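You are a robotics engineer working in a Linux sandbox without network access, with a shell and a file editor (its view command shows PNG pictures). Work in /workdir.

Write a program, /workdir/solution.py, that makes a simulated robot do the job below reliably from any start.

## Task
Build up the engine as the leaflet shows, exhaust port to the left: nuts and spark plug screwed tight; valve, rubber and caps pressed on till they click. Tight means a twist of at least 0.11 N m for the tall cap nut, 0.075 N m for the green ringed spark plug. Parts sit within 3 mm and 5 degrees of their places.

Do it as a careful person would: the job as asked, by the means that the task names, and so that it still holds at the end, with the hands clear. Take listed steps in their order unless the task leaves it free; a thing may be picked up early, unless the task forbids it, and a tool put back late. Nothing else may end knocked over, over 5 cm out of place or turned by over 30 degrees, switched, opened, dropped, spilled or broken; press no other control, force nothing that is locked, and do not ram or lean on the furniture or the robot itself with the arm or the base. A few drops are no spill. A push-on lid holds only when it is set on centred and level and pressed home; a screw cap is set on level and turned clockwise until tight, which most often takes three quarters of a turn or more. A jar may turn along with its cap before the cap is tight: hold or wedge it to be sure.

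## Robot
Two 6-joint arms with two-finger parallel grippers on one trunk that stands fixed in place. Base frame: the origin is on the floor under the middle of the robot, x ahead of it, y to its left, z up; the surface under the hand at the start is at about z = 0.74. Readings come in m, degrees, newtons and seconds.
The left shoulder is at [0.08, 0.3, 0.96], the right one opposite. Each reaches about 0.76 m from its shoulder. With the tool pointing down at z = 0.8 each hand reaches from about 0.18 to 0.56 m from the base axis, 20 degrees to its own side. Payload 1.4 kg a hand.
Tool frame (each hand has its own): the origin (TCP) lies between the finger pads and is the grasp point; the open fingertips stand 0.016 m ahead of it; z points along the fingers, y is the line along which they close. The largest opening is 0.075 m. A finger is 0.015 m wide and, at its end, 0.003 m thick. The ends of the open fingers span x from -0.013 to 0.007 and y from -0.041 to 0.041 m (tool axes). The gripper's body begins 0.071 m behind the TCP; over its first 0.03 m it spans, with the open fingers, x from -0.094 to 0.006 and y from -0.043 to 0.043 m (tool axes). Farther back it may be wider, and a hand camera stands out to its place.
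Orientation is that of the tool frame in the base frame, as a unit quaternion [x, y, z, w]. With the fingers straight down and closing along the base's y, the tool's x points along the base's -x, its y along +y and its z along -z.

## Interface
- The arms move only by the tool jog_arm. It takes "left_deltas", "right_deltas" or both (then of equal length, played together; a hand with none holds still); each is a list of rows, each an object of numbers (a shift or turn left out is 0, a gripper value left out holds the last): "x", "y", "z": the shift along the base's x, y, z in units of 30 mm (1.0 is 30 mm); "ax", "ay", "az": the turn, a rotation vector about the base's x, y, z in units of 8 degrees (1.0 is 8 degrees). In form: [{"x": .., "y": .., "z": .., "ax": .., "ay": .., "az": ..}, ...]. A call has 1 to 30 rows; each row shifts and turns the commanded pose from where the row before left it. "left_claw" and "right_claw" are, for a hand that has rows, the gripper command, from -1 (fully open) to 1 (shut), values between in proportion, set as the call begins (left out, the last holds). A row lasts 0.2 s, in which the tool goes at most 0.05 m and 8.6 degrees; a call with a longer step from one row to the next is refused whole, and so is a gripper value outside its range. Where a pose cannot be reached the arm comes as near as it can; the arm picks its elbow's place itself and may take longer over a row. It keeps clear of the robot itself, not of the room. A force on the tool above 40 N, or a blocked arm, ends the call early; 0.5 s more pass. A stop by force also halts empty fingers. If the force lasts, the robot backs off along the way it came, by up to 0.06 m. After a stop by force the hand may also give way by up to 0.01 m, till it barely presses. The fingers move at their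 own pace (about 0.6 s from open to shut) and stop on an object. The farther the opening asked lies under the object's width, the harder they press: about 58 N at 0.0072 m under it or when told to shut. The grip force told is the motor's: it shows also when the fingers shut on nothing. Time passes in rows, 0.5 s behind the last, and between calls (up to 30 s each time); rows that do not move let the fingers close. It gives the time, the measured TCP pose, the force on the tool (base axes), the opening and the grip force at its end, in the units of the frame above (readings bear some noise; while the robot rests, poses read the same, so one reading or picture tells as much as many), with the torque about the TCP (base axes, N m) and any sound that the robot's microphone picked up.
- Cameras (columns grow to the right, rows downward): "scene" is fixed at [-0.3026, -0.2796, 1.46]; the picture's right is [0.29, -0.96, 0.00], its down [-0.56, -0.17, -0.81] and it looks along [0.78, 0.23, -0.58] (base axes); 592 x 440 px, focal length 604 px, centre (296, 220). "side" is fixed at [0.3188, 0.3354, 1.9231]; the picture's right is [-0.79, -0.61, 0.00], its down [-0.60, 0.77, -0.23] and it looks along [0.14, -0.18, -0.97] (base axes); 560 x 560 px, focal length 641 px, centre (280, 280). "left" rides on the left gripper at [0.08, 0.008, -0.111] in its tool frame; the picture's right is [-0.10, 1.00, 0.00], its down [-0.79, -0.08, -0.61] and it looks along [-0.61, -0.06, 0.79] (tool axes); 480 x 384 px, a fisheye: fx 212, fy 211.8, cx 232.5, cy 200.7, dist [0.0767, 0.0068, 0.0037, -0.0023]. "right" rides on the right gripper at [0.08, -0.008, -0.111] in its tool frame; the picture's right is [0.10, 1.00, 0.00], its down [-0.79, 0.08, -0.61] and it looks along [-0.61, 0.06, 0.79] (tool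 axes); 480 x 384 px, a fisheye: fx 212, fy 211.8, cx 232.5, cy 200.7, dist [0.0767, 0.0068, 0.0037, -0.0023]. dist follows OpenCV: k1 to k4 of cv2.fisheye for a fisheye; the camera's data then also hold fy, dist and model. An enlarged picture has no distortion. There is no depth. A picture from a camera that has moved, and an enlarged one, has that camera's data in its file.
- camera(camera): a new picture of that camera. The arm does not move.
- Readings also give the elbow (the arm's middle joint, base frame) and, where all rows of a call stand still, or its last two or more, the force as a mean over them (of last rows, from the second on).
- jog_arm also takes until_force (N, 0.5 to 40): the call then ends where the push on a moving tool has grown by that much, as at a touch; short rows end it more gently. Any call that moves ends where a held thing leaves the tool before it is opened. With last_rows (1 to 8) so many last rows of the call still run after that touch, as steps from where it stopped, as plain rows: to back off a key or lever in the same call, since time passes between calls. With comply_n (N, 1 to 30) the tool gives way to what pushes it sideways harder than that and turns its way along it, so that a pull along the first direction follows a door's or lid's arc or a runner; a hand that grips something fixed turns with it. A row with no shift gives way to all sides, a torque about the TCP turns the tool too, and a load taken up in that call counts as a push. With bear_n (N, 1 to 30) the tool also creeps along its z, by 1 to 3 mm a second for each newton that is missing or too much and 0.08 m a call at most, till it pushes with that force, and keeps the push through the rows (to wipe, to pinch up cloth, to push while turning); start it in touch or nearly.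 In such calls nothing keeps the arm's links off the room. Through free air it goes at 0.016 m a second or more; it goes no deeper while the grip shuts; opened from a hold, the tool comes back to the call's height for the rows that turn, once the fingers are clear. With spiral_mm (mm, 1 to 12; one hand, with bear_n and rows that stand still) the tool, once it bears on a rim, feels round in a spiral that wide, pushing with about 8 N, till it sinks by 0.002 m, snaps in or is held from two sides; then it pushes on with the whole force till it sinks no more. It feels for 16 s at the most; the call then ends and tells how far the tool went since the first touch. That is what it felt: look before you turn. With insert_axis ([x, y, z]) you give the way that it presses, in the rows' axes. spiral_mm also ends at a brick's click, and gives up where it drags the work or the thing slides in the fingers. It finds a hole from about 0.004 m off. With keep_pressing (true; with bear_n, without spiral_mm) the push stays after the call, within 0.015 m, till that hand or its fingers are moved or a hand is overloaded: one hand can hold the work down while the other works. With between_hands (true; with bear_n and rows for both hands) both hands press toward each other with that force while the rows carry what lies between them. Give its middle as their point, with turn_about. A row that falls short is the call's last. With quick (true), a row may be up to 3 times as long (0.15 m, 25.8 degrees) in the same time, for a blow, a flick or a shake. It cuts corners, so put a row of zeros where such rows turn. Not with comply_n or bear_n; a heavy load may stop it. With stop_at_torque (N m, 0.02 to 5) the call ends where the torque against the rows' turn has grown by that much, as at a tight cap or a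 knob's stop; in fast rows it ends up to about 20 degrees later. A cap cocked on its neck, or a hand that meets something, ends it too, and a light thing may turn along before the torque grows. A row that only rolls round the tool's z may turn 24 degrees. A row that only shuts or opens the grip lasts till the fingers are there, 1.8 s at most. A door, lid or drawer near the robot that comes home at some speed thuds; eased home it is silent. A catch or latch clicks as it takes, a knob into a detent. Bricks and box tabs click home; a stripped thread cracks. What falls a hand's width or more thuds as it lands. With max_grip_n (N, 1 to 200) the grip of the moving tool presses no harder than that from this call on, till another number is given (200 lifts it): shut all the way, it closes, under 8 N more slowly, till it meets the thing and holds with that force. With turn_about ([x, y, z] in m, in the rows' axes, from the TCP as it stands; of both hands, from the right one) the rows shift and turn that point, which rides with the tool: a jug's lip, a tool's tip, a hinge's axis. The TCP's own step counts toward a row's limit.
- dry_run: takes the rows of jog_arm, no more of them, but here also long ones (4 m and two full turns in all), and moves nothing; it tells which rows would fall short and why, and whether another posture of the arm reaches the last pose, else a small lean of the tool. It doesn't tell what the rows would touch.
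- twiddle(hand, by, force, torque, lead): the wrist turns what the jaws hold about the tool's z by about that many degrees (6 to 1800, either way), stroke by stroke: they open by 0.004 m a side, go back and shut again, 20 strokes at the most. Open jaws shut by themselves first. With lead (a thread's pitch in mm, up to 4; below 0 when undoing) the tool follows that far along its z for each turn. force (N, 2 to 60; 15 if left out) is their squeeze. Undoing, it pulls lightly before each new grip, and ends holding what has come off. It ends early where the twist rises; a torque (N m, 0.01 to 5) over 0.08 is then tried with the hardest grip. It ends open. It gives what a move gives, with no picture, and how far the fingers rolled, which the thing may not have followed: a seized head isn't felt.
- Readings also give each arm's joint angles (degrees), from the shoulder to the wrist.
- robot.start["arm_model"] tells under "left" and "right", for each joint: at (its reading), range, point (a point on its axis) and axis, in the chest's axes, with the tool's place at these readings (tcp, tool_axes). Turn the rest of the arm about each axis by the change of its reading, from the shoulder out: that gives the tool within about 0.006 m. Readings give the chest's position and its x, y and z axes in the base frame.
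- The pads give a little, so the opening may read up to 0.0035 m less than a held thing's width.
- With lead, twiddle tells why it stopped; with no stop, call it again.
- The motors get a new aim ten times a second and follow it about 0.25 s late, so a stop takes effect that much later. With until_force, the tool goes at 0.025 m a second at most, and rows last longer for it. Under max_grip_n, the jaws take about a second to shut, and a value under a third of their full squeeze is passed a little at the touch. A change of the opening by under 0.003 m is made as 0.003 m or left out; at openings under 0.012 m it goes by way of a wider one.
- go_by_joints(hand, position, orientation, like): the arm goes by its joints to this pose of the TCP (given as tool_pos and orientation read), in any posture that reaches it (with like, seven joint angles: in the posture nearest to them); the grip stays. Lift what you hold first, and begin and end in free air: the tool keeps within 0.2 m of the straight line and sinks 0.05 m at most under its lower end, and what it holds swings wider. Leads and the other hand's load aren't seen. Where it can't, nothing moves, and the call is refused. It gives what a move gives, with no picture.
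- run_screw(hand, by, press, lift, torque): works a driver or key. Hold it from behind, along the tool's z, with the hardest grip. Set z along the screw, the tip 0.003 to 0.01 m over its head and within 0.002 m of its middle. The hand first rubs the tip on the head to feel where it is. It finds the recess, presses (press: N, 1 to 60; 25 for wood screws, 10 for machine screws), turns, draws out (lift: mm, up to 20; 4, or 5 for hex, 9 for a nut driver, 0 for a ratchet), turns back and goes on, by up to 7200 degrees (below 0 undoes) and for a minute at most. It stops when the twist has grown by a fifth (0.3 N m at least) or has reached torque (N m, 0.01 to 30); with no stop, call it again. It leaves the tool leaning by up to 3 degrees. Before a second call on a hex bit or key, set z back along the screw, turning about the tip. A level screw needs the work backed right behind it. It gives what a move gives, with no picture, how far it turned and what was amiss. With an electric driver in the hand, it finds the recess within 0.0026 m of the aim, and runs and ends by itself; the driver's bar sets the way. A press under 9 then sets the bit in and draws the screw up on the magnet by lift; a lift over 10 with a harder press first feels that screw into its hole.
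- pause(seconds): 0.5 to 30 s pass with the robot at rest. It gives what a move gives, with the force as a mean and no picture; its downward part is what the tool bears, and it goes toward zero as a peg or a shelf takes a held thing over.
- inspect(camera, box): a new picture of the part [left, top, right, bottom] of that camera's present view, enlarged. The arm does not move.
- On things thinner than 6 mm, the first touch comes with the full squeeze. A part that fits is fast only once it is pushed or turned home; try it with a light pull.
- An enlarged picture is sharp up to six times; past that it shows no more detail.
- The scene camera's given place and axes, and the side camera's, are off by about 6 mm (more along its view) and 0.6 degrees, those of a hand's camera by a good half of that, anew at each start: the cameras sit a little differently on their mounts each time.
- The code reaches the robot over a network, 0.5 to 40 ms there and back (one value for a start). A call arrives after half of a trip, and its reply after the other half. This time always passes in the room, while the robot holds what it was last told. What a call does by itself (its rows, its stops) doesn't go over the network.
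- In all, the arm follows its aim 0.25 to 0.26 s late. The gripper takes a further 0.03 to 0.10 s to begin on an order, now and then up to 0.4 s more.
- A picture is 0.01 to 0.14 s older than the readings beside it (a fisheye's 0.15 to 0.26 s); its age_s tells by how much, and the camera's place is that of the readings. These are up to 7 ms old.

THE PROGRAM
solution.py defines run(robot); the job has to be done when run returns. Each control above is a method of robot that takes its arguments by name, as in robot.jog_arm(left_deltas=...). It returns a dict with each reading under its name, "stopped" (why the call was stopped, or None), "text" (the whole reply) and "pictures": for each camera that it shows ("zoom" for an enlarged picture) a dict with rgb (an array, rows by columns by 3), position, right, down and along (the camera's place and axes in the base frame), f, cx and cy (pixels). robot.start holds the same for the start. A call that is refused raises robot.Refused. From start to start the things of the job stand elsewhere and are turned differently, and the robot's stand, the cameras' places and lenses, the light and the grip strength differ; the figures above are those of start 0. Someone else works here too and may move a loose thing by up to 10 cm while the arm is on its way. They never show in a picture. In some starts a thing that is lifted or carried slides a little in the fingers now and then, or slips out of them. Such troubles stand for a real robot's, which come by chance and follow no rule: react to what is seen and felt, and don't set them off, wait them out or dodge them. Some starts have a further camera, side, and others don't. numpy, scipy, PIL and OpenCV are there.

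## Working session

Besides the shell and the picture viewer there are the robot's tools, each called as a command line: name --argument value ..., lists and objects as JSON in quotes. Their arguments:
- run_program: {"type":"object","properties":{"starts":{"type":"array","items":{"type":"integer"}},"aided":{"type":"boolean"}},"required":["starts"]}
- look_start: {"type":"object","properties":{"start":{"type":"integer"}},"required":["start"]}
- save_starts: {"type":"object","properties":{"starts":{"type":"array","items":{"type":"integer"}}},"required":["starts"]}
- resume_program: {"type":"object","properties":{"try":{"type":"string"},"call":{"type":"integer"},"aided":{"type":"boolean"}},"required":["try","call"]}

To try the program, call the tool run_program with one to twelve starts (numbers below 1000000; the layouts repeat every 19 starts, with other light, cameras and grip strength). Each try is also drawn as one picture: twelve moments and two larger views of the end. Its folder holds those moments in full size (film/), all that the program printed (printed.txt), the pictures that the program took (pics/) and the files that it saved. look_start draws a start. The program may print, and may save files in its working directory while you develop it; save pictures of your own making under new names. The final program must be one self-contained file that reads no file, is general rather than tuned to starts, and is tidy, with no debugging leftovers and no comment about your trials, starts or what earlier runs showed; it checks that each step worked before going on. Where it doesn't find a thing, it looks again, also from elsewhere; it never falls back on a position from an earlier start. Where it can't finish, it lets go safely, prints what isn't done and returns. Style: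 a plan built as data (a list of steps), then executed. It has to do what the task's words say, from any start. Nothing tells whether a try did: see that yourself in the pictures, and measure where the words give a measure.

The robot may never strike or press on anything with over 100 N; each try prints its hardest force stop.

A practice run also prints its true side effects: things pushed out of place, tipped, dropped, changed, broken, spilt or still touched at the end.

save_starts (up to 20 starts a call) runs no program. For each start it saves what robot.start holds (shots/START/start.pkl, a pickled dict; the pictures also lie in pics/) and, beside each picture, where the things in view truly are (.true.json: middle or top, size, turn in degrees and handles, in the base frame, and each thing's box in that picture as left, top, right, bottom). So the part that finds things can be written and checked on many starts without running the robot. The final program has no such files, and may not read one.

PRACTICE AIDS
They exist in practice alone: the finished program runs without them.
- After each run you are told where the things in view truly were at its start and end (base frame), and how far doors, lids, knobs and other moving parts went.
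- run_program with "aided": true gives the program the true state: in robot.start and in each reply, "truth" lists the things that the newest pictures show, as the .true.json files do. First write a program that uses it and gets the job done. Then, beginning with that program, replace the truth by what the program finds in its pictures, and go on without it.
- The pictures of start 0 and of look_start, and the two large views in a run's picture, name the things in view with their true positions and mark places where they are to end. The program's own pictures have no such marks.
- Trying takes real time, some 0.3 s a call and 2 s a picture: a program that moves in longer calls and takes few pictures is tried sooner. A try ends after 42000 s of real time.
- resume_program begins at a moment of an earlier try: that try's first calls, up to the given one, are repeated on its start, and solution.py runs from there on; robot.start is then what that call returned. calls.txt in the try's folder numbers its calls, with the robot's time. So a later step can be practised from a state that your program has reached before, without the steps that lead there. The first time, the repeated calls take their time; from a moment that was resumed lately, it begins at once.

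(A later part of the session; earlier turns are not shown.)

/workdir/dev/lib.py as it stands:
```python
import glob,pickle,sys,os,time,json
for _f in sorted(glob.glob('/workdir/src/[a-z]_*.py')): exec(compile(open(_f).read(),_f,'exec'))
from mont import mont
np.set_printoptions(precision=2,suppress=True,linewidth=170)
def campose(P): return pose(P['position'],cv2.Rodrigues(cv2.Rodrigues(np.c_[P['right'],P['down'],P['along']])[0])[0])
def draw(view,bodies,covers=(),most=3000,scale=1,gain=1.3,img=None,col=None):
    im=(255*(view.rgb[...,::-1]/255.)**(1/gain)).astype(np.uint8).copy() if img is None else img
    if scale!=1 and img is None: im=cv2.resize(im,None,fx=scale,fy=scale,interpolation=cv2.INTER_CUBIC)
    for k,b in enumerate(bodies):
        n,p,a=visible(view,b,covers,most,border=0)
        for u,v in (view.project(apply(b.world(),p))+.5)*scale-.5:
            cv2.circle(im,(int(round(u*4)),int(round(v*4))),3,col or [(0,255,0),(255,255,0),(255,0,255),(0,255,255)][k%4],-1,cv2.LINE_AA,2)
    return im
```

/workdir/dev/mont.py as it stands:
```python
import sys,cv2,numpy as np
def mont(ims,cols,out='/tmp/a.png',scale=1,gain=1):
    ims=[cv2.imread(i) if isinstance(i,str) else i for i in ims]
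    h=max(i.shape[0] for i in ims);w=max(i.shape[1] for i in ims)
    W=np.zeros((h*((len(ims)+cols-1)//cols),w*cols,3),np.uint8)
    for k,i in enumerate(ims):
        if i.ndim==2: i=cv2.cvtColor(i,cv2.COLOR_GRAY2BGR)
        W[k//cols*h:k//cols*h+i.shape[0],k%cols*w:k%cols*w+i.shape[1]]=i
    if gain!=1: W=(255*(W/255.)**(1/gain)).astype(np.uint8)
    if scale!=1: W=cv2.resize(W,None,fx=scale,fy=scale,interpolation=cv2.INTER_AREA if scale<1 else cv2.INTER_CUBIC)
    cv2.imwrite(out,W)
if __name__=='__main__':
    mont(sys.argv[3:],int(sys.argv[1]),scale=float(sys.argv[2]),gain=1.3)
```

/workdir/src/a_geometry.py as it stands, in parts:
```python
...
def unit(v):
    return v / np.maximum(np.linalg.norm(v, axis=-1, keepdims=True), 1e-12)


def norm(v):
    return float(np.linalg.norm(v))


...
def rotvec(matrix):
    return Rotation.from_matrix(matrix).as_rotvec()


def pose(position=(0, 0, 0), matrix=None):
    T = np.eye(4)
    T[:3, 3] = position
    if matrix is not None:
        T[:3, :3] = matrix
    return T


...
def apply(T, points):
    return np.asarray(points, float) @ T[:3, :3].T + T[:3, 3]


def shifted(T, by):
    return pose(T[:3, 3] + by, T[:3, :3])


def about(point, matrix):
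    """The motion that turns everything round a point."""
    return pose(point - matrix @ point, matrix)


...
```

View /tmp/a.png

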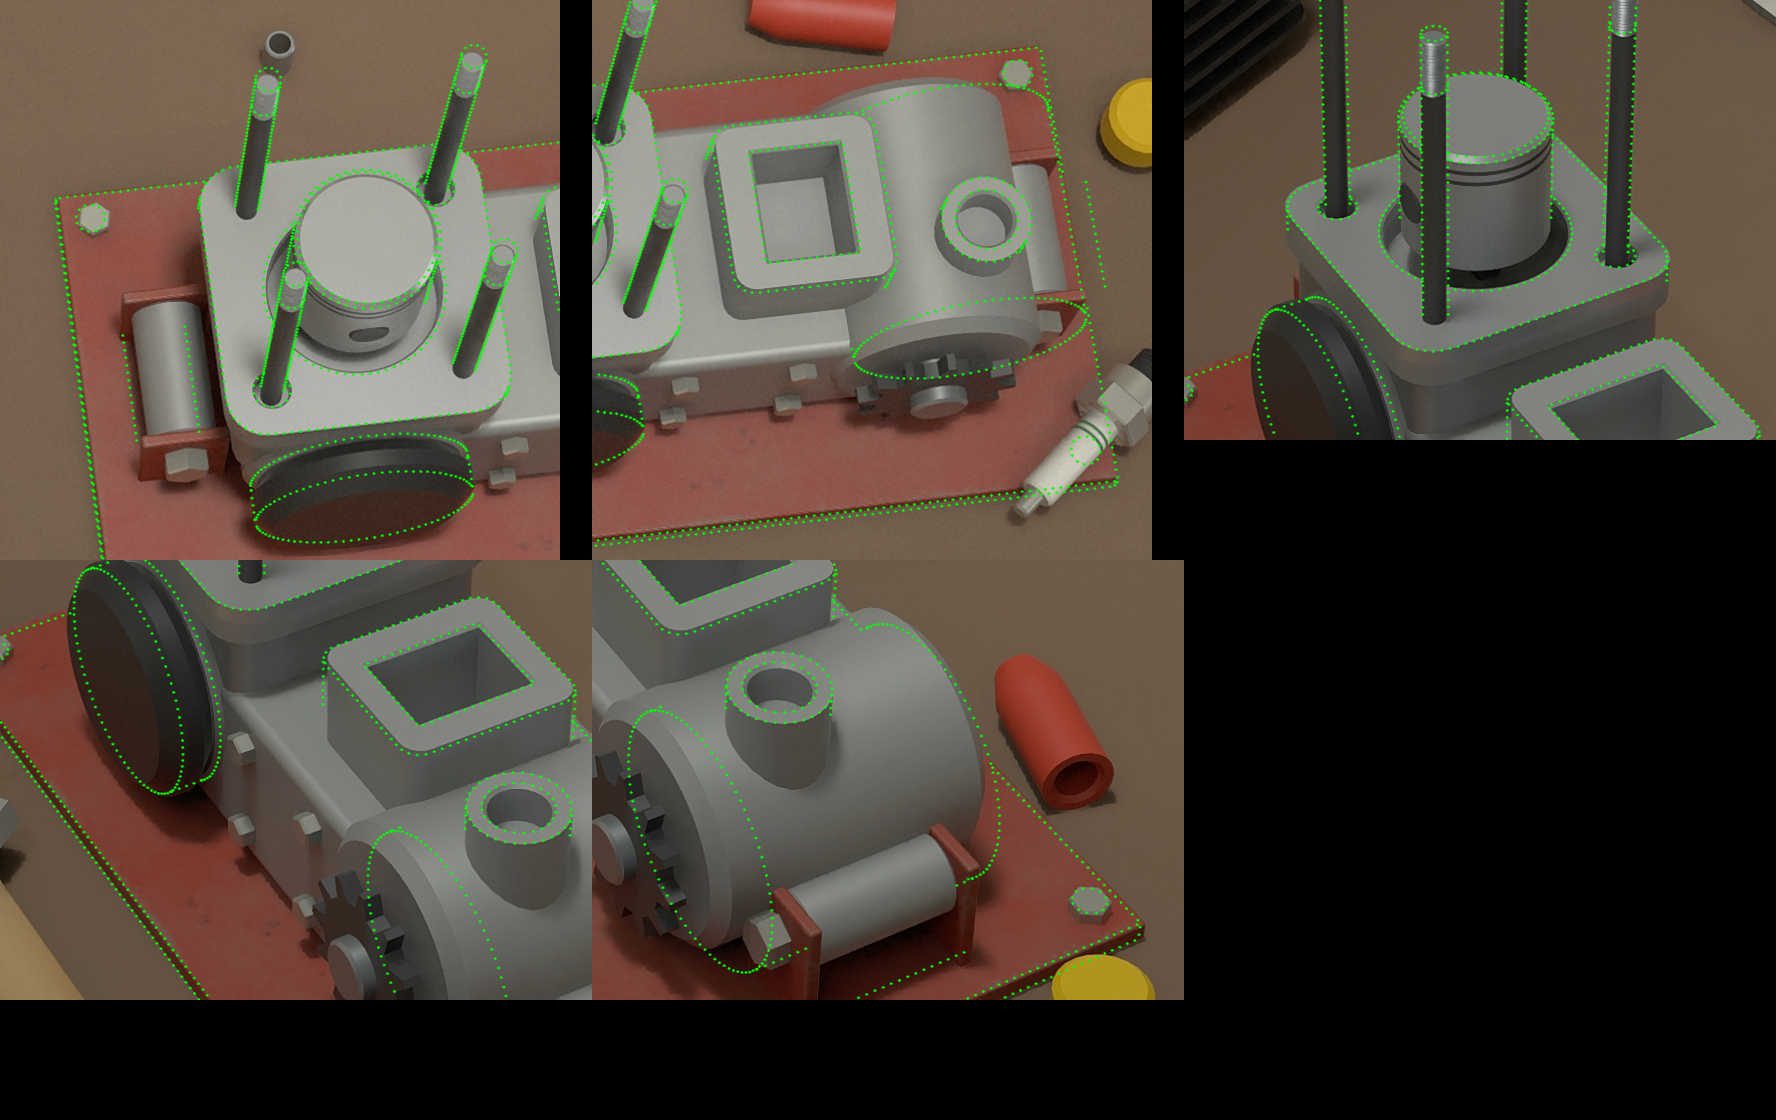

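```bash
cd /workdir/dev; cat > build.py <<'E'
import sys,glob
parts=sorted(glob.glob('/workdir/src/[a-z]_*.py'))
s=''.join(open(f).read() for f in parts)
for f in sys.argv[1:]: s+='\n'+open(f).read()
compile(s,'solution.py','exec')
open('/workdir/solution.py','w').write(s)
E
cat > exp_base.py <<'E'
import pickle,time
class Chain:
    def __init__(s, start, side):
        m=start['arm_model'][side]; k=[0,1,3,4,5,6]
        s.at=np.radians(np.array(m['at'])[k]); s.rng=np.radians(np.array(m['range'])[k])
        s.pt=np.array(m['point'])[k]+np.array(start['chest position']); s.ax=unit(np.array(m['axis'])[k])
        s.T0=pose(np.array(m['tcp'])+start['chest position'],rot(rotvec(np.array(m['tool_axes']).T)))
    def fk(s,q,jac=False):
        T=np.eye(4); P=[];A=[]
        for p,a,d in zip(s.pt,s.ax,q-s.at):
            P.append(T[:3,:3]@p+T[:3,3]);A.append(T[:3,:3]@a);T=T@about(p,rot(a*d))
        T=T@s.T0
        if jac: return T,np.vstack([np.cross(A,T[:3,3]-np.array(P)).T,np.array(A).T])
        return T
    def ik(s,T,q=None,n=60,m=0):
        q=s.at.copy() if q is None else q.copy()
        for i in range(n):
            F,J=s.fk(q,True)
            e=gap(F,T);e[3:]*=.2
            if norm(e)<1e-6: break
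            J[3:]*=.2
            d=J.T@np.linalg.solve(J@J.T+1e-6*np.eye(6),e)
            d*=min(1,.4/np.abs(d).max())
            q=np.clip(q+d,s.rng[:,0]+m,s.rng[:,1]-m)
        return q,norm(e)
class XArm:
    def __init__(s,robot,side):
        s.robot,s.side=robot,side;s.c=Chain(robot.start,side);s.read(robot.start);s.aim=s.T.copy();s.qa=s.q.copy()
        P=robot.start['pictures'][side];s.lens=P
        s.mount=inv(s.T)@pose(P['position'],rot(rotvec(np.c_[P['right'],P['down'],P['along']])))
    def read(s,r):
        s.r=r;s.T=pose(r[s.side+'_tool_pos'],Rotation.from_quat(r[s.side+'_orientation']).as_matrix())
        s.q=np.radians(np.array(r[s.side+'_joint angles'])[[0,1,3,4,5,6]]);return r
    def rows(s,poses,**kw):
        rows=[]
        for T in poses:
            g=gap(s.aim,T);s.aim=T
            rows.append(dict(zip(('x','y','z','ax','ay','az'),map(float,np.r_[g[:3]/.03,g[3:]/(8*DEG)]))))
        for i in range(0,len(rows),30): r=s.read(s.robot.jog_arm(**{s.side+'_deltas':rows[i:i+30]},**kw))
        return r
    def goq(s,q,rest=2,**kw):
        P=[s.c.fk(s.qa+(q-s.qa)*t) for t in np.linspace(0,1,20)]
        G=np.array([gap(a,b) for a,b in zip(P,P[1:])])
        n=int(np.ceil(max(np.linalg.norm(G[:,:3],axis=1).max()*19/.035,np.linalg.norm(G[:,3:],axis=1).max()*19/(7*DEG),1)))
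        r=s.rows([s.c.fk(s.qa+(q-s.qa)*min(k/n,1)) for k in range(1,n+1+rest)],**kw);s.qa=q.copy();return r
    def go(s,T,**kw):
        q,e=s.c.ik(T,s.qa);assert e<1e-3,e
        return s.goq(q,**kw)
    def zoom(s,centre=(0,0),half=.4):
        L=s.lens
        pts=np.array(centre)+half*np.array([[-1,0],[1,0],[0,-1],[0,1.]])
        r=np.linalg.norm(pts,axis=1)+1e-9;th=np.arctan(r);td=th*(1+sum(k*th**(2*i+2) for i,k in enumerate(L['dist'])))
        px=pts*(td/r)[:,None]*L['f']+[L['cx'],L['cy']]
        box=np.clip(np.r_[px.min(0),px.max(0)],0,[480,384,480,384])
        return s.robot.inspect(camera=s.side,box=[float(b) for b in box])['pictures']['zoom']
    def zoomat(s,p,half):
        p=apply(inv(s.T@s.mount),p);return s.zoom(p[:2]/p[2],half)
    def state(s): return {k[len(s.side)+1:]:v for k,v in s.r.items() if k.startswith(s.side+'_')}|{'aim':s.aim,'qa':s.qa,'t':s.r['t']}
DOWN=np.diag([-1.,1,-1])
def tp(p,yaw=0,pitch=0,roll=0): return pose(p,rot(Z*yaw*DEG)@rot(Y*-pitch*DEG)@rot(X*roll*DEG)@DOWN)
E
cat > exp1.py <<'E'
def run(robot):
    rng=np.random.default_rng(1)
    tr=robot.start['truth'];w=[t for t in tr if 'washer' in t['name']]
    E=np.array([.48,-.04,.82])
    arms={s:XArm(robot,s) for s in ('left','right')}
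    out=dict(start=robot.start,shots=[],sweep=[],fixed=[])
    park={'left':np.radians([-70,0,70,70,90,0]),'right':np.radians([-70,0,70,70,90,0])}
    for s,a in arms.items():
        a.go(shifted(a.T,[0,0,.1]));a.goq(park[s])
    for cam in ('side','scene'):
        P=robot.start['pictures'][cam];H,W=P['rgb'].shape[:2]
        for p in (E,E+[0,-.12,-.03]):
            d=p-P['position'];uv=np.array([d@P['right'],d@P['down']])/(d@P['along'])*P['f']+[P['cx'],P['cy']]
            out['fixed'].append((cam,robot.inspect(camera=cam,box=[uv[0]-W/9,uv[1]-H/9,uv[0]+W/9,uv[1]+H/9])['pictures']['zoom']))
    for s,a in arms.items():
        n=0
        while n<36:
            T=tp([rng.uniform(.22,.55),rng.uniform(-.3,.2),rng.uniform(.98,1.08)],rng.uniform(-120,120),rng.uniform(-30,70),rng.uniform(-30,30))
            p=apply(inv(T@a.mount),E)
            if not(.18<p[2]<.36 and abs(p[0]/p[2])<.6 and -.8<p[1]/p[2]<-.1): continue
            q,e=a.c.ik(T,a.qa,m=.1)
            if e>1e-4: continue
            ok=True
            for t in np.linspace(0,1,12):
                F=a.c.fk(a.qa+(q-a.qa)*t)
                pts=apply(F,[[0,0,.016],[.1,0,-.11],[-.09,.05,-.08],[-.09,-.05,-.08],[-.04,0,-.2]])
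                if (pts[:,2].min()<.97 or (pts[:,0].min()<.17 and abs(pts[:,1]).min()<.36) or pts[:,0].max()>.62) and (n>0 or t==1): ok=False
            if not ok: continue
            a.goq(q,rest=4);n+=1
            out['shots'].append((s,a.state(),[a.zoomat(E,.42)]))
        for j in range(6):
            q0=a.qa.copy()
            for k,d in enumerate([1,2,3,2.5,2,1.5,1,.5,0,-.5,-1,-1.5,-2,-1.5,-1,-.5,0,.5,1,1.5,2,0]):
                if s=='left' : break
                q=q0.copy();q[j]+=d*DEG;a.goq(q,rest=1)
                out['sweep'].append((s,j,a.state(),[a.zoomat(E,.42)]))
        a.goq(park[s])
    pickle.dump(out,open('data.pkl','wb'))
E
python3 build.py exp_base.py exp1.py
```

```text
(no output)
```

run_program --starts '[9,27]' --aided true

```text
start 9: the program crashed; ended at 17 s after 14 calls; force stops 0; side effects: none; picture: runs/006_start9/film.png
truly, at the start (base frame, m): base gasket middle [0.32, 0.125, 0.755], turned -105.0 degrees; copper head gasket middle [0.351, 0.241, 0.755], turned -105.0 degrees; finned barrel middle [0.511, 0.103, 0.777], turned 93.0 degrees; cylinder head middle [0.511, 0.3, 0.756], turned -16.0 degrees; hollow dowel middle [0.662, 0.052, 0.748], turned -68.0 degrees; hollow dowel middle [0.408, -0.37, 0.748], turned -119.0 degrees; thick washer middle [0.308, -0.025, 0.756], turned -90.0 degrees; thick washer middle [0.308, -0.075, 0.756], turned -90.0 degrees; thick washer middle [0.308, -0.125, 0.756], turned -90.0 degrees; thick washer middle [0.308, -0.175, 0.756], turned -90.0 degrees; tall cap nut middle [0.392, -0.057, 0.752], turned 65.0 degrees; tall cap nut middle [0.405, -0.104, 0.747], turned -170.0 degrees; tall cap nut middle [0.35, -0.125, 0.761], turned -90.0 degrees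; tall cap nut middle [0.293, -0.274, 0.747], turned -171.0 degrees; green ringed spark plug middle [0.586, -0.253, 0.75], turned -114.0 degrees; plug cap middle [0.474, -0.322, 0.75], turned -133.0 degrees
truly, at the end (base frame, m): base gasket middle [0.32, 0.125, 0.755], turned -105.0 degrees; copper head gasket middle [0.351, 0.241, 0.755], turned -105.0 degrees; finned barrel middle [0.511, 0.103, 0.777], turned 93.0 degrees; cylinder head middle [0.511, 0.3, 0.756], turned -16.0 degrees; hollow dowel middle [0.662, 0.052, 0.748], turned -68.0 degrees; hollow dowel middle [0.408, -0.37, 0.748], turned -119.0 degrees; thick washer middle [0.308, -0.025, 0.756], turned -90.0 degrees; thick washer middle [0.308, -0.075, 0.756], turned -90.0 degrees; thick washer middle [0.308, -0.125, 0.756], turned -90.0 degrees; thick washer middle [0.308, -0.175, 0.756], turned -90.0 degrees; tall cap nut middle [0.392, -0.057, 0.752], turned 65.0 degrees; tall cap nut middle [0.405, -0.104, 0.747], turned -170.0 degrees; tall cap nut middle [0.35, -0.125, 0.761], turned -90.0 degrees; tall cap nut middle [0.293, -0.274, 0.747], turned -171.0 degrees; green ringed spark plug middle [0.586, -0.253, 0.75], turned -114.0 degrees; plug cap middle [0.474, -0.322, 0.75], turned -133.0 degrees
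Traceback (most recent call last):
  File "solution.py", line 605, in run
    out['shots'].append((s,a.state(),[a.zoomat(E,.42)]))
                                      ~~~~~~~~^^^^^^^
  File "solution.py", line 571, in zoomat
    p=apply(inv(s.T@s.mount),p);return s.zoom(p[:2]/p[2],half)
                                       ~~~~~~^^^^^^^^^^^^^^^^^
  File "solution.py", line 569, in zoom
    return s.robot.inspect(camera=s.side,box=[float(b) for b in box])['pictures']['zoom']
           ~~~~~~~~~~~~~~~^^^^^^^^^^^^^^^^^^^^^^^^^^^^^^^^^^^^^^^^^^^
Refused: the box must be [left, top, right, bottom]

start 27: the program ran to its end; ended at 383 s after 419 calls; force stops 1, the hardest at 43 N; side effects: none; picture: runs/006_start27/film.png
truly, at the start (base frame, m): base gasket middle [0.35, 0.105, 0.755], turned -90.0 degrees; copper head gasket middle [0.35, 0.225, 0.755], turned -90.0 degrees; finned barrel middle [0.497, 0.145, 0.777], turned -171.0 degrees; cylinder head middle [0.499, 0.273, 0.756], turned 177.0 degrees; hollow dowel middle [0.404, 0.351, 0.748], turned -37.0 degrees; hollow dowel middle [0.309, -0.278, 0.748], turned -175.0 degrees; thick washer middle [0.308, -0.025, 0.756], turned -90.0 degrees; thick washer middle [0.308, -0.075, 0.756], turned -90.0 degrees; thick washer middle [0.308, -0.125, 0.756], turned -90.0 degrees; thick washer middle [0.308, -0.175, 0.756], turned -90.0 degrees; tall cap nut middle [0.375, 0.021, 0.754], turned 75.0 degrees; tall cap nut middle [0.383, -0.041, 0.754], turned 119.0 degrees; tall cap nut middle [0.399, -0.147, 0.746], turned 152.0 degrees; tall cap nut middle [0.277, -0.209, 0.746], turned -179.0 degrees; green ringed spark plug middle [0.396, -0.234, 0.749], turned 178.0 degrees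; plug cap middle [0.372, -0.317, 0.75], turned -109.0 degrees
truly, at the end (base frame, m): base gasket middle [0.35, 0.105, 0.755], turned -90.0 degrees; copper head gasket middle [0.35, 0.225, 0.755], turned -90.0 degrees; finned barrel middle [0.497, 0.145, 0.777], turned -171.0 degrees; cylinder head middle [0.499, 0.273, 0.756], turned 177.0 degrees; hollow dowel middle [0.404, 0.351, 0.748], turned -37.0 degrees; hollow dowel middle [0.309, -0.278, 0.748], turned -175.0 degrees; thick washer middle [0.308, -0.025, 0.756], turned -90.0 degrees; thick washer middle [0.308, -0.075, 0.756], turned -90.0 degrees; thick washer middle [0.308, -0.125, 0.756], turned -90.0 degrees; thick washer middle [0.308, -0.175, 0.756], turned -90.0 degrees; tall cap nut middle [0.375, 0.021, 0.754], turned 75.0 degrees; tall cap nut middle [0.383, -0.041, 0.754], turned 119.0 degrees; tall cap nut middle [0.399, -0.147, 0.746], turned 152.0 degrees; tall cap nut middle [0.277, -0.209, 0.746], turned -179.0 degrees; green ringed spark plug middle [0.396, -0.234, 0.749], turned 178.0 degrees; plug cap middle [0.372, -0.317, 0.75], turned -109.0 degrees
```

```bash
cd /workdir/dev; cat ../runs/006_start9/calls.txt | tail -8; cat > t2.py <<'E'
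from lib import *
exec(open('exp_base.py').read())
D=pickle.load(open('../runs/006_start27/data.pkl','rb'))
C={s:Chain(D['start'],s) for s in ('left','right')}
for i,(s,st,_) in enumerate(D['shots']):
    T=pose(st['tool_pos'],Rotation.from_quat(st['orientation']).as_matrix());q=np.radians(np.array(st['joint angles'])[[0,1,3,4,5,6]])
    if i%3==0: print(i,s[0],st['t'],np.degrees(st['qa']).round(),np.degrees(q-st['qa']),'fk',gap(C[s].fk(q),T)*1000)
E
python3 t2.py
```

```text
6 9.4 s inspect
7 9.4 s inspect
8 9.5 s inspect
9 12.1 s jog_arm
10 12.1 s inspect
11 13.2 s jog_arm
12 13.3 s inspect
13 16.6 s jog_arm
0 l 9.4 [  8.  38.  44.  82.  43. -54.] [-28.02 -11.16  18.61   0.24  39.45  47.02] fk [ 0.27  0.44 -0.43  0.28  0.28 -0.05]
3 l 18.9 [ 49.  -2. 108.  36. 120.  55.] [-20.52 -38.37  37.83 -21.28   9.73 -70.68] fk [-0.15 -0.3  -0.26 -1.53 -0.14 -0.19]
6 l 27.8 [ 54.  30.  59.  69.  91. -23.] [-36.08 -71.9   80.69 -31.6  -23.45 -71.86] fk [ 0.23  0.2  -0.34  1.3  -0.83 -0.41]
9 l 40.0 [  9. -12. 119.  25.  50. -21.] [-44.5   -7.09   4.99   9.29 -35.22 -78.83] fk [-0.08  0.48 -0.65 -2.12  0.66  0.27]
12 l 49.9 [ 56.  26.  60.  70. 104.  42.] [ -5.09 -41.12  45.8  -16.24  18.45 -61.73] fk [-0.38 -0.05 -0.12  1.5   0.09 -1.34]
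15 l 60.3 [  5.  20.  80.  45.  60. -35.] [-28.37 -14.15  19.99  -9.78 -31.34 -62.74] fk [ 0.28 -0.11 -0.32  1.25  0.93 -0.62]
18 l 66.7 [ 7. 14. 85. 62. 61. 69.] [-23.94  16.41 -37.48  24.4   22.37 -75.14] fk [-0.16  0.13  0.12  1.16 -0.2   1.19]
21 l 76.3 [ 63.  20.  70.  75. 137.  44.] [ -25.31  -58.47   80.7   -78.67    3.22 -104.25] fk [-0.17 -0.17 -0.25  1.98  0.67 -0.85]
24 l 87.1 [ 53.   3. 106.  24. 106. -11.] [ -7.71 -37.64  30.58   1.73  19.03  -7.6 ] fk [-0.38 -0.04  0.09  0.26 -0.81 -0.38]
27 l 96.3 [ 17.  12.  92.  48.  56. -72.] [-34.2  -26.59  28.49 -11.    -9.86 -16.79] fk [-0.49 -0.05 -0.55  1.65  0.16 -0.17]
30 l 108.3 [42. 26. 63. 60. 93. 70.] [-17.94 -11.54   6.11  26.26   6.23 -18.85] fk [-0.    0.22 -0.18  0.6   1.15  2.41]
33 l 115.7 [ 64.  41.  41.  75. 115.  16.] [ 27.06 -28.62  67.28 -43.51  36.49 -33.41] fk [-0.42  0.03 -0.27  1.42  0.44 -1.29]
36 r 131.5 [-10.  -3. 108.  36.  48. -53.] [  0.62   4.19  17.51 -22.15   2.76   1.39] fk [ 0.14 -0.22  0.28 -1.28 -1.22 -2.35]
39 r 139.8 [ 44.  -8. 106.  41. 115.  30.] [ -0.53   5.46  18.06 -20.04  -0.97   1.54] fk [-0.24  0.49  0.1   0.17 -0.71  2.03]
42 r 149.9 [ 38.  -5. 101.  40.  91. -28.] [  1.48   4.46  19.12 -20.71   2.89   1.76] fk [-0.11  0.11 -0.45  0.45 -0.65  0.32]
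45 r 161.0 [ 11. -24. 122.  36.  73.  13.] [  1.37   5.43  18.77 -21.31   1.66  -0.54] fk [-0.37 -0.12 -0.47  0.32  2.03 -1.86]
48 r 172.2 [ 10. -17. 126.  23.  73.  13.] [  1.19  10.38  15.52 -22.93   1.8   -0.58] fk [-0.28 -0.05 -0.15  0.35  0.15  1.19]
51 r 180.9 [ 12.   6.  88.  55.  85. -23.] [  0.8    0.26  22.88 -23.27   2.39   1.38] fk [-0.03  0.71 -0.19 -0.92 -1.88 -1.12]
54 r 189.7 [ 24.   7.  97.  45.  75. -28.] [  0.43   4.48  16.34 -20.34   0.78  -0.1 ] fk [ 0.27  0.02 -0.51  1.06  0.02  1.35]
57 r 197.4 [ 17.  35.  45.  80.  85. -12.] [  6.91   0.82  23.51 -25.5   -2.16  -3.26] fk [ 0.18 -0.91 -0.43 -0.93 -0.36 -3.96]
60 r 207.7 [ 62.  23.  81.  47. 116.  64.] [  3.01  16.7   -3.31 -10.65   2.5   -6.57] fk [-0.02  0.3   0.28 -0.44 -0.21 -2.01]
63 r 223.3 [ 19.  17.  73.  72.  57. -44.] [  8.52   4.    23.53 -29.6    3.43  -0.29] fk [ 0.18  0.22 -0.17 -1.29 -2.96 -1.08]
66 r 235.2 [  6.   9.  97.  40.  64. -67.] [ 10.73   4.91  20.4  -18.75  -9.22   2.5 ] fk [-0.27  0.24 -0.32 -1.13  0.93  1.54]
69 r 247.8 [ 39.   3. 100.  52.  99.  -8.] [  7.62  12.8    8.54 -24.72   4.89  -1.76] fk [-0.39  0.23 -0.51  0.23 -0.88  0.99]
```

```bash
cd /workdir/dev; cat > exp2.py <<'E'
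def run(robot):
    a=XArm(robot,'left')
    def show(tag):
        r=a.r;extra=[l for l in r['text'].split('\n') if not l.startswith(('left_','right','chest','t:','left joints'))]
        print(tag,r['t'],r['stopped'],'off',(gap(a.aim,a.T)*[1e3,1e3,1e3,57,57,57]).round(1),'dq',np.degrees(a.q-a.qa).round(1),r['left_ft_force'],extra)
    a.go(shifted(a.T,[0,0,.08]));show('up')
    for q in ([-30,0,90,50,90,0],[-70,0,70,70,90,0],[-70,0,70,70,90,0],[0,10,80,50,90,0],[0,10,80,50,50,-60],[20,10,80,50,120,60],[20,10,80,50,120,60]):
        a.goq(np.radians(q));show(q)
    r=robot.go_by_joints(hand='left',position=[.4,.3,.95],orientation=[0,1,0,0]);a.read(r);a.aim=tp([.4,.3,.95]);a.qa=a.c.ik(a.aim)[0];show('gbj')
    a.goq(a.qa);show('still')
    a.go(tp([.4,.36,.80]));show('down')
    a.go(tp([.4,.36,.74]),until_force=6);show('touch');a.aim=a.T;a.qa=a.q
    a.rows([a.aim]*3);show('still')
    a.go(shifted(a.aim,[0,0,.03]));show('up30')
    a.go(shifted(a.aim,[0,0,.03]));show('up30')
E
python3 build.py exp_base.py exp2.py
```

```text
(no output)
```

run_program --starts '[2]'

```text
start 2: the program ran to its end; ended at 26 s after 15 calls; force stops 0; side effects: none; picture: runs/007_start2/film.png
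truly, at the start (base frame, m): base gasket middle [0.362, 0.07, 0.755], turned -90.0 degrees; copper head gasket middle [0.362, 0.19, 0.755], turned -90.0 degrees; finned barrel middle [0.56, -0.003, 0.777], turned -106.0 degrees; cylinder head middle [0.535, 0.171, 0.756], turned 133.0 degrees; hollow dowel middle [0.435, 0.264, 0.748], turned -134.0 degrees; hollow dowel middle [0.602, -0.404, 0.748], turned 145.0 degrees; thick washer middle [0.358, -0.075, 0.756], turned -90.0 degrees; thick washer middle [0.358, -0.125, 0.756], turned -90.0 degrees; thick washer middle [0.358, -0.175, 0.756], turned -90.0 degrees; thick washer middle [0.358, -0.225, 0.756], turned -90.0 degrees; tall cap nut middle [0.316, -0.056, 0.747], turned -10.0 degrees; tall cap nut middle [0.443, -0.1, 0.751], turned 112.0 degrees; tall cap nut middle [0.455, -0.188, 0.747], turned 177.0 degrees; tall cap nut middle [0.307, -0.313, 0.747], turned 61.0 degrees; green ringed spark plug middle [0.506, -0.37, 0.75], turned -115.0 degrees; plug cap middle [0.708, -0.264, 0.75], turned 58.0 degrees
truly, at the end (base frame, m): base gasket middle [0.362, 0.07, 0.755], turned -90.0 degrees; copper head gasket middle [0.362, 0.19, 0.755], turned -90.0 degrees; finned barrel middle [0.56, -0.003, 0.777], turned -106.0 degrees; cylinder head middle [0.535, 0.171, 0.756], turned 133.0 degrees; hollow dowel middle [0.435, 0.264, 0.748], turned -134.0 degrees; hollow dowel middle [0.602, -0.404, 0.748], turned 145.0 degrees; thick washer middle [0.358, -0.075, 0.756], turned -90.0 degrees; thick washer middle [0.358, -0.125, 0.756], turned -90.0 degrees; thick washer middle [0.358, -0.175, 0.756], turned -90.0 degrees; thick washer middle [0.358, -0.225, 0.756], turned -90.0 degrees; tall cap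 nut middle [0.316, -0.056, 0.747], turned -10.0 degrees; tall cap nut middle [0.443, -0.1, 0.751], turned 112.0 degrees; tall cap nut middle [0.455, -0.188, 0.747], turned 177.0 degrees; tall cap nut middle [0.307, -0.313, 0.747], turned 61.0 degrees; green ringed spark plug middle [0.506, -0.37, 0.75], turned -115.0 degrees; plug cap middle [0.708, -0.264, 0.75], turned 58.0 degrees
rm leant on something, up to 23 N', 'stops so far: 1', 'stopped in row 3 (left hand): the arm was blocked (forearm on something outside); the commanded pose is now the measured one']
[-70, 0, 70, 70, 90, 0] 6.3 None off [ 228.3 -252.9 -131.8  -20.6    1.6  -63.5] dq [ 49.8   6.1  21.2 -11.2 -18.6  -5.6] [0.4, -3.6, -0.7] ['stops so far: 1']
[0, 10, 80, 50, 90, 0] 8.3 None off [ 78.5  28.6 -70.9 -10.3  13.4 -17. ] dq [ -8.7  45.9 -60.7  32.8 -21.4 -17.3] [-5.8, -0.5, -0.9] ['left hand out of reach, approached as far as the arm can: row 7 (row 7: joint 4 at its end (1 is at the shoulder); short by 0.03 m and 4.0 degrees)', 'the left forearm leant on something, up to 9 N', 'stops so far: 1']
[0, 10, 80, 50, 50, -60] 9.0 None off [ 66.7 105.3 -94.2  -5.5  38.6  46.9] dq [ -8.6  45.9 -61.6  34.5  18.1  39.8] [-4.7, -0.3, -0.2] ['left hand out of reach, approached as far as the arm can: row 1 (row 1: joint 4 at its end (1 is at the shoulder); short by 0.004 m and 3.0 degrees)', 'stops so far: 1']
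[20, 10, 80, 50, 120, 60] 13.6 None off [  65.4   96.  -110.6  -46.9    7.8   29.1] dq [-26.1  13.7   6.5 -11.2 -36.7  31.4] [9.0, 2.9, 2.1] ['stops so far: 1']
[20, 10, 80, 50, 120, 60] 14.7 None off [  65.5   96.  -110.5  -46.9    7.6   29.3] dq [-26.1  13.7   6.5 -11.3 -36.7  31.5] [8.6, 2.5, 1.6] ['stops so far: 1']
gbj 16.0 None off [ 4.2 -5.   1.1 -1.5 -2.3  4.7] dq [-0.4 -1.3  1.3 -2.2 -1.5  4.3] [-7.0, 0.7, -1.8] ['stops so far: 1']
still 17.2 None off [ 0.1 -1.5  1.5 -1.1 -1.3  1.1] dq [-0.4 -1.3  1.3 -1.2 -1.1  0.7] [-6.3, 0.8, -2.6] ['stops so far: 1']
down 19.1 None off [ 3.9 -4.4  6.3 -0.9 -1.   0.3] dq [ 0.3 -0.8 -0.4  0.3 -1.   0.7] [0.9, -0.6, 3.0] ['stops so far: 1']
touch 22.4 stopped in row 4 (left hand): the force on the tool changed by as much as was asked; the commanded pose now lies on the row's line, as far along as the tool got off [ 7.  -4.6 16.1 -0.9 -1.3  0.2] dq [ 0.3 -2.1 -0.9  1.9 -1.1  0.6] [-0.5, 0.6, 1.9] ['stops so far: 1', "stopped in row 4 (left hand): the force on the tool changed by as much as was asked; the commanded pose now lies on the row's line, as far along as the tool got"]
still 23.5 None off [0. 0. 0. 0. 0. 0.] dq [0. 0. 0. 0. 0. 0.] [-0.7, -0.3, 0.5] ['stops so far: 1']
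up30 24.7 None off [ -8.   -1.3 -14.3  -0.2   1.6   0.1] dq [-0.   1.8  1.1 -1.2 -0.   0. ] [-0.5, -0.7, -3.8] ['stops so far: 1']
up30 25.8 None off [-4.8 -1.  -9.4 -0.2  1.3  0.1] dq [-0.   1.2  0.7 -0.6 -0.   0. ] [-1.3, -0.8, -2.7] ['stops so far: 1']
```

```bash
cd /workdir; head -2 runs/007_start2/printed.txt | cut -c1-700; head -12 runs/006_start27/calls.txt; ls runs/006_start27/film; cd dev; python3 mont.py 3 0.7 ../runs/006_start27/film/0[0-2]* ../shots/{2,8,27}/pics/000_side.png
```

```text
up 1.6 None off [  0.4  -0.  -13.6   0.    1.7   0. ] dq [ 0.   1.8  0.9 -1.   0.   0.1] [-1.0, -0.7, -4.8] []
[-30, 0, 90, 50, 90, 0] 4.1 None off [  15.2 -108.4  -49.9  -16.9    7.8  -22.2] dq [  9.1   6.    1.    8.2 -17.3  -4.8] [20.3, -22.0, -5.7] []
1 1.5 s jog_arm
2 3.9 s jog_arm
3 4.5 s jog_arm
4 8.2 s jog_arm
5 8.2 s inspect
6 8.2 s inspect
7 8.2 s inspect
8 8.3 s inspect
9 9.4 s jog_arm
10 9.4 s inspect
11 10.4 s jog_arm
12 10.4 s inspect
00_0s.png
01_21s.png
02_50s.png
03_74s.png
04_96s.png
05_126s.png
06_154s.png
07_197s.png
08_235s.png
09_275s.png
10_340s.png
11_383s.png
```

View /tmp/a.png

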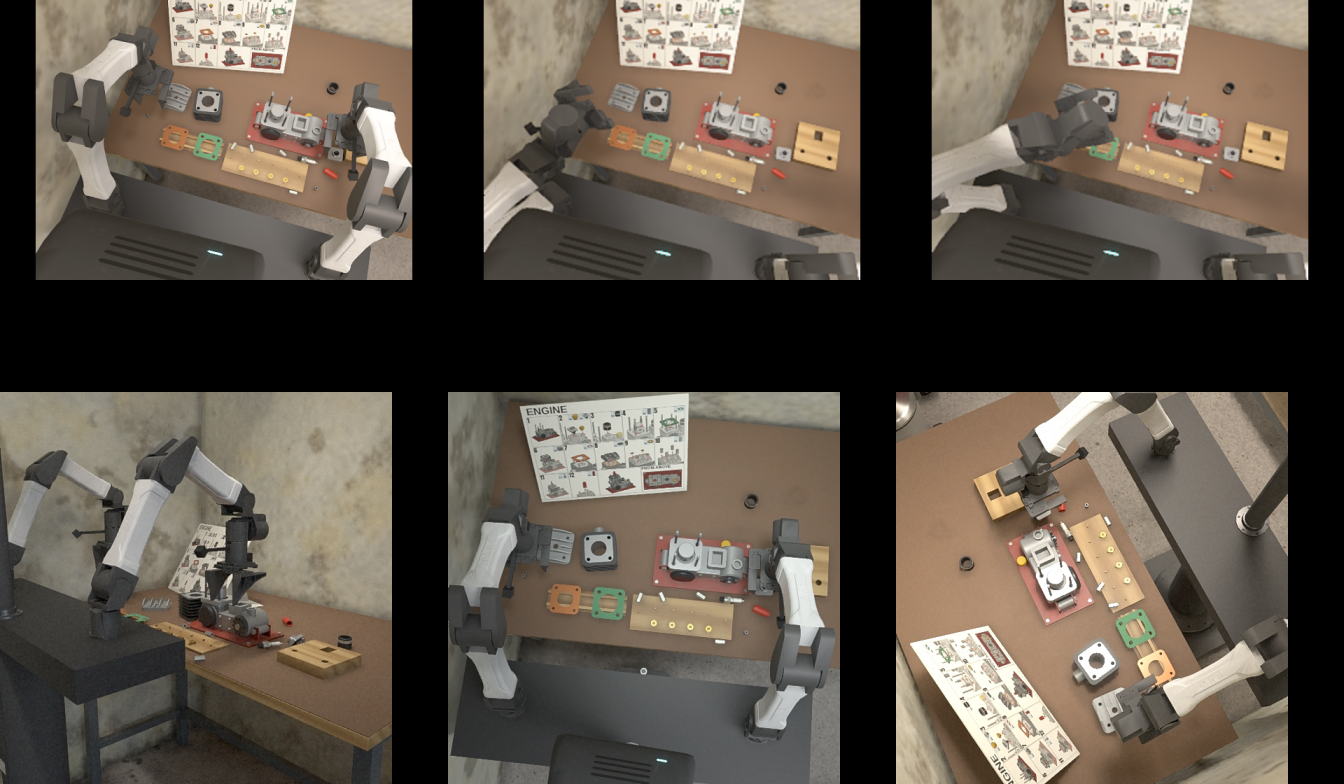

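```bash
cd /workdir/dev
python3 - <<'E'
s=open('exp_base.py').read()
s=s.replace("""r=s.read(s.robot.jog_arm(**{s.side+'_deltas':rows[i:i+30]},**kw))
""","""
            r=s.read(s.robot.jog_arm(**{s.side+'_deltas':rows[i:i+30]},**kw))
            extra=[l for l in r['text'].split('\\n') if not l.startswith(('left_','right_','chest','t:','left joints','right joints','truth','stops so'))]
            if extra: print(r['t'],s.side,extra)
            if r['stopped']: s.aim=s.T.copy();break
""")
s=s.replace("s.qa=q.copy();return r","s.qa=s.q.copy() if r['stopped'] else q.copy();return r")
open('exp_base.py','w').write(s)
s=open('exp1.py').read()
s=s.replace("np.radians([-70,0,70,70,90,0]),'right':np.radians([-70,0,70,70,90,0])","np.radians([5,-40,140,10,90,0]),'right':np.radians([-10,-40,140,10,90,0])")
s=s.replace("pts[:,0].max()>.62)","pts[:,0].max()>.62 or pts[:,1].max()>.38)")
s=s.replace("if s=='left' : break","if s=='left' or SEED: break").replace("def run(robot):","def run(robot):\n    SEED=robot.start['left_tool_pos'][1]<.306")
s=s.replace("E=np.array([.48,-.04,.82])","E=np.array([.49,-.075,.82])")
open('exp1.py','w').write(s)
E
python3 build.py exp_base.py exp1.py
```

```text
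(no output)
```

run_program --starts '[9,27,28]' --aided true

```text
start 9: the program ran to its end; ended at 424 s after 418 calls; force stops 0; side effects: none; picture: runs/008_start9/film.png
truly, at the start (base frame, m): base gasket middle [0.32, 0.125, 0.755], turned -105.0 degrees; copper head gasket middle [0.351, 0.241, 0.755], turned -105.0 degrees; finned barrel middle [0.511, 0.103, 0.777], turned 93.0 degrees; cylinder head middle [0.511, 0.3, 0.756], turned -16.0 degrees; hollow dowel middle [0.662, 0.052, 0.748], turned -68.0 degrees; hollow dowel middle [0.408, -0.37, 0.748], turned -119.0 degrees; thick washer middle [0.308, -0.025, 0.756], turned -90.0 degrees; thick washer middle [0.308, -0.075, 0.756], turned -90.0 degrees; thick washer middle [0.308, -0.125, 0.756], turned -90.0 degrees; thick washer middle [0.308, -0.175, 0.756], turned -90.0 degrees; tall cap nut middle [0.392, -0.057, 0.752], turned 65.0 degrees; tall cap nut middle [0.405, -0.104, 0.747], turned -170.0 degrees; tall cap nut middle [0.35, -0.125, 0.761], turned -90.0 degrees; tall cap nut middle [0.293, -0.274, 0.747], turned -171.0 degrees; green ringed spark plug middle [0.586, -0.253, 0.75], turned -114.0 degrees; plug cap middle [0.474, -0.322, 0.75], turned -133.0 degrees
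truly, at the end (base frame, m): base gasket middle [0.32, 0.125, 0.755], turned -105.0 degrees; copper head gasket middle [0.351, 0.241, 0.755], turned -105.0 degrees; finned barrel middle [0.511, 0.103, 0.777], turned 93.0 degrees; cylinder head middle [0.511, 0.3, 0.756], turned -16.0 degrees; hollow dowel middle [0.662, 0.052, 0.748], turned -68.0 degrees; hollow dowel middle [0.408, -0.37, 0.748], turned -119.0 degrees; thick washer middle [0.308, -0.025, 0.756], turned -90.0 degrees; thick washer middle [0.308, -0.075, 0.756], turned -90.0 degrees; thick washer middle [0.308, -0.125, 0.756], turned -90.0 degrees; thick washer middle [0.308, -0.175, 0.756], turned -90.0 degrees; tall cap nut middle [0.392, -0.057, 0.752], turned 65.0 degrees; tall cap nut middle [0.405, -0.104, 0.747], turned -170.0 degrees; tall cap nut middle [0.35, -0.125, 0.761], turned -90.0 degrees; tall cap nut middle [0.293, -0.274, 0.747], turned -171.0 degrees; green ringed spark plug middle [0.586, -0.253, 0.75], turned -114.0 degrees; plug cap middle [0.474, -0.322, 0.75], turned -133.0 degrees

start 27: the program ran to its end; ended at 289 s after 154 calls; force stops 0; side effects: none; picture: runs/008_start27/film.png
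truly, at the start (base frame, m): base gasket middle [0.35, 0.105, 0.755], turned -90.0 degrees; copper head gasket middle [0.35, 0.225, 0.755], turned -90.0 degrees; finned barrel middle [0.497, 0.145, 0.777], turned -171.0 degrees; cylinder head middle [0.499, 0.273, 0.756], turned 177.0 degrees; hollow dowel middle [0.404, 0.351, 0.748], turned -37.0 degrees; hollow dowel middle [0.309, -0.278, 0.748], turned -175.0 degrees; thick washer middle [0.308, -0.025, 0.756], turned -90.0 degrees; thick washer middle [0.308, -0.075, 0.756], turned -90.0 degrees; thick washer middle [0.308, -0.125, 0.756], turned -90.0 degrees; thick washer middle [0.308, -0.175, 0.756], turned -90.0 degrees; tall cap nut middle [0.375, 0.021, 0.754], turned 75.0 degrees; tall cap nut middle [0.383, -0.041, 0.754], turned 119.0 degrees; tall cap nut middle [0.399, -0.147, 0.746], turned 152.0 degrees; tall cap nut middle [0.277, -0.209, 0.746], turned -179.0 degrees; green ringed spark plug middle [0.396, -0.234, 0.749], turned 178.0 degrees; plug cap middle [0.372, -0.317, 0.75], turned -109.0 degrees
truly, at the end (base frame, m): base gasket middle [0.35, 0.105, 0.755], turned -90.0 degrees; copper head gasket middle [0.35, 0.225, 0.755], turned -90.0 degrees; finned barrel middle [0.497, 0.145, 0.777], turned -171.0 degrees; cylinder head middle [0.499, 0.273, 0.756], turned 177.0 degrees; hollow dowel middle [0.404, 0.351, 0.748], turned -37.0 degrees; hollow dowel middle [0.309, -0.278, 0.748], turned -175.0 degrees; thick washer middle [0.308, -0.025, 0.756], turned -90.0 degrees; thick washer middle [0.308, -0.075, 0.756], turned -90.0 degrees; thick washer middle [0.308, -0.125, 0.756], turned -90.0 degrees; thick washer middle [0.308, -0.175, 0.756], turned -90.0 degrees; tall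 cap nut middle [0.375, 0.021, 0.754], turned 75.0 degrees; tall cap nut middle [0.383, -0.041, 0.754], turned 119.0 degrees; tall cap nut middle [0.399, -0.147, 0.746], turned 152.0 degrees; tall cap nut middle [0.277, -0.209, 0.746], turned -179.0 degrees; green ringed spark plug middle [0.396, -0.234, 0.749], turned 178.0 degrees; plug cap middle [0.372, -0.317, 0.75], turned -109.0 degrees

start 28: the program ran to its end; ended at 422 s after 418 calls; force stops 0; side effects: none; picture: runs/008_start28/film.png
truly, at the start (base frame, m): base gasket middle [0.32, 0.125, 0.755], turned -105.0 degrees; copper head gasket middle [0.351, 0.241, 0.755], turned -105.0 degrees; finned barrel middle [0.511, 0.103, 0.777], turned 93.0 degrees; cylinder head middle [0.511, 0.3, 0.756], turned -16.0 degrees; hollow dowel middle [0.662, 0.052, 0.748], turned -68.0 degrees; hollow dowel middle [0.408, -0.37, 0.748], turned -119.0 degrees; thick washer middle [0.308, -0.025, 0.756], turned -90.0 degrees; thick washer middle [0.308, -0.075, 0.756], turned -90.0 degrees; thick washer middle [0.308, -0.125, 0.756], turned -90.0 degrees; thick washer middle [0.308, -0.175, 0.756], turned -90.0 degrees; tall cap nut middle [0.392, -0.057, 0.752], turned 65.0 degrees; tall cap nut middle [0.405, -0.104, 0.747], turned -170.0 degrees; tall cap nut middle [0.35, -0.125, 0.761], turned -90.0 degrees; tall cap nut middle [0.293, -0.274, 0.747], turned -171.0 degrees; green ringed spark plug middle [0.586, -0.253, 0.75], turned -114.0 degrees; plug cap middle [0.474, -0.322, 0.75], turned -133.0 degrees
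truly, at the end (base frame, m): base gasket middle [0.32, 0.125, 0.755], turned -105.0 degrees; copper head gasket middle [0.351, 0.241, 0.755], turned -105.0 degrees; finned barrel middle [0.511, 0.103, 0.777], turned 93.0 degrees; cylinder head middle [0.511, 0.3, 0.756], turned -16.0 degrees; hollow dowel middle [0.662, 0.052, 0.748], turned -68.0 degrees; hollow dowel middle [0.408, -0.37, 0.748], turned -119.0 degrees; thick washer middle [0.308, -0.025, 0.756], turned -90.0 degrees; thick washer middle [0.308, -0.075, 0.756], turned -90.0 degrees; thick washer middle [0.308, -0.125, 0.756], turned -90.0 degrees; thick washer middle [0.308, -0.175, 0.756], turned -90.0 degrees; tall cap nut middle [0.392, -0.057, 0.752], turned 65.0 degrees; tall cap nut middle [0.405, -0.104, 0.747], turned -170.0 degrees; tall cap nut middle [0.35, -0.125, 0.761], turned -90.0 degrees; tall cap nut middle [0.293, -0.274, 0.747], turned -171.0 degrees; green ringed spark plug middle [0.586, -0.253, 0.75], turned -114.0 degrees; plug cap middle [0.474, -0.322, 0.75], turned -133.0 degrees
```

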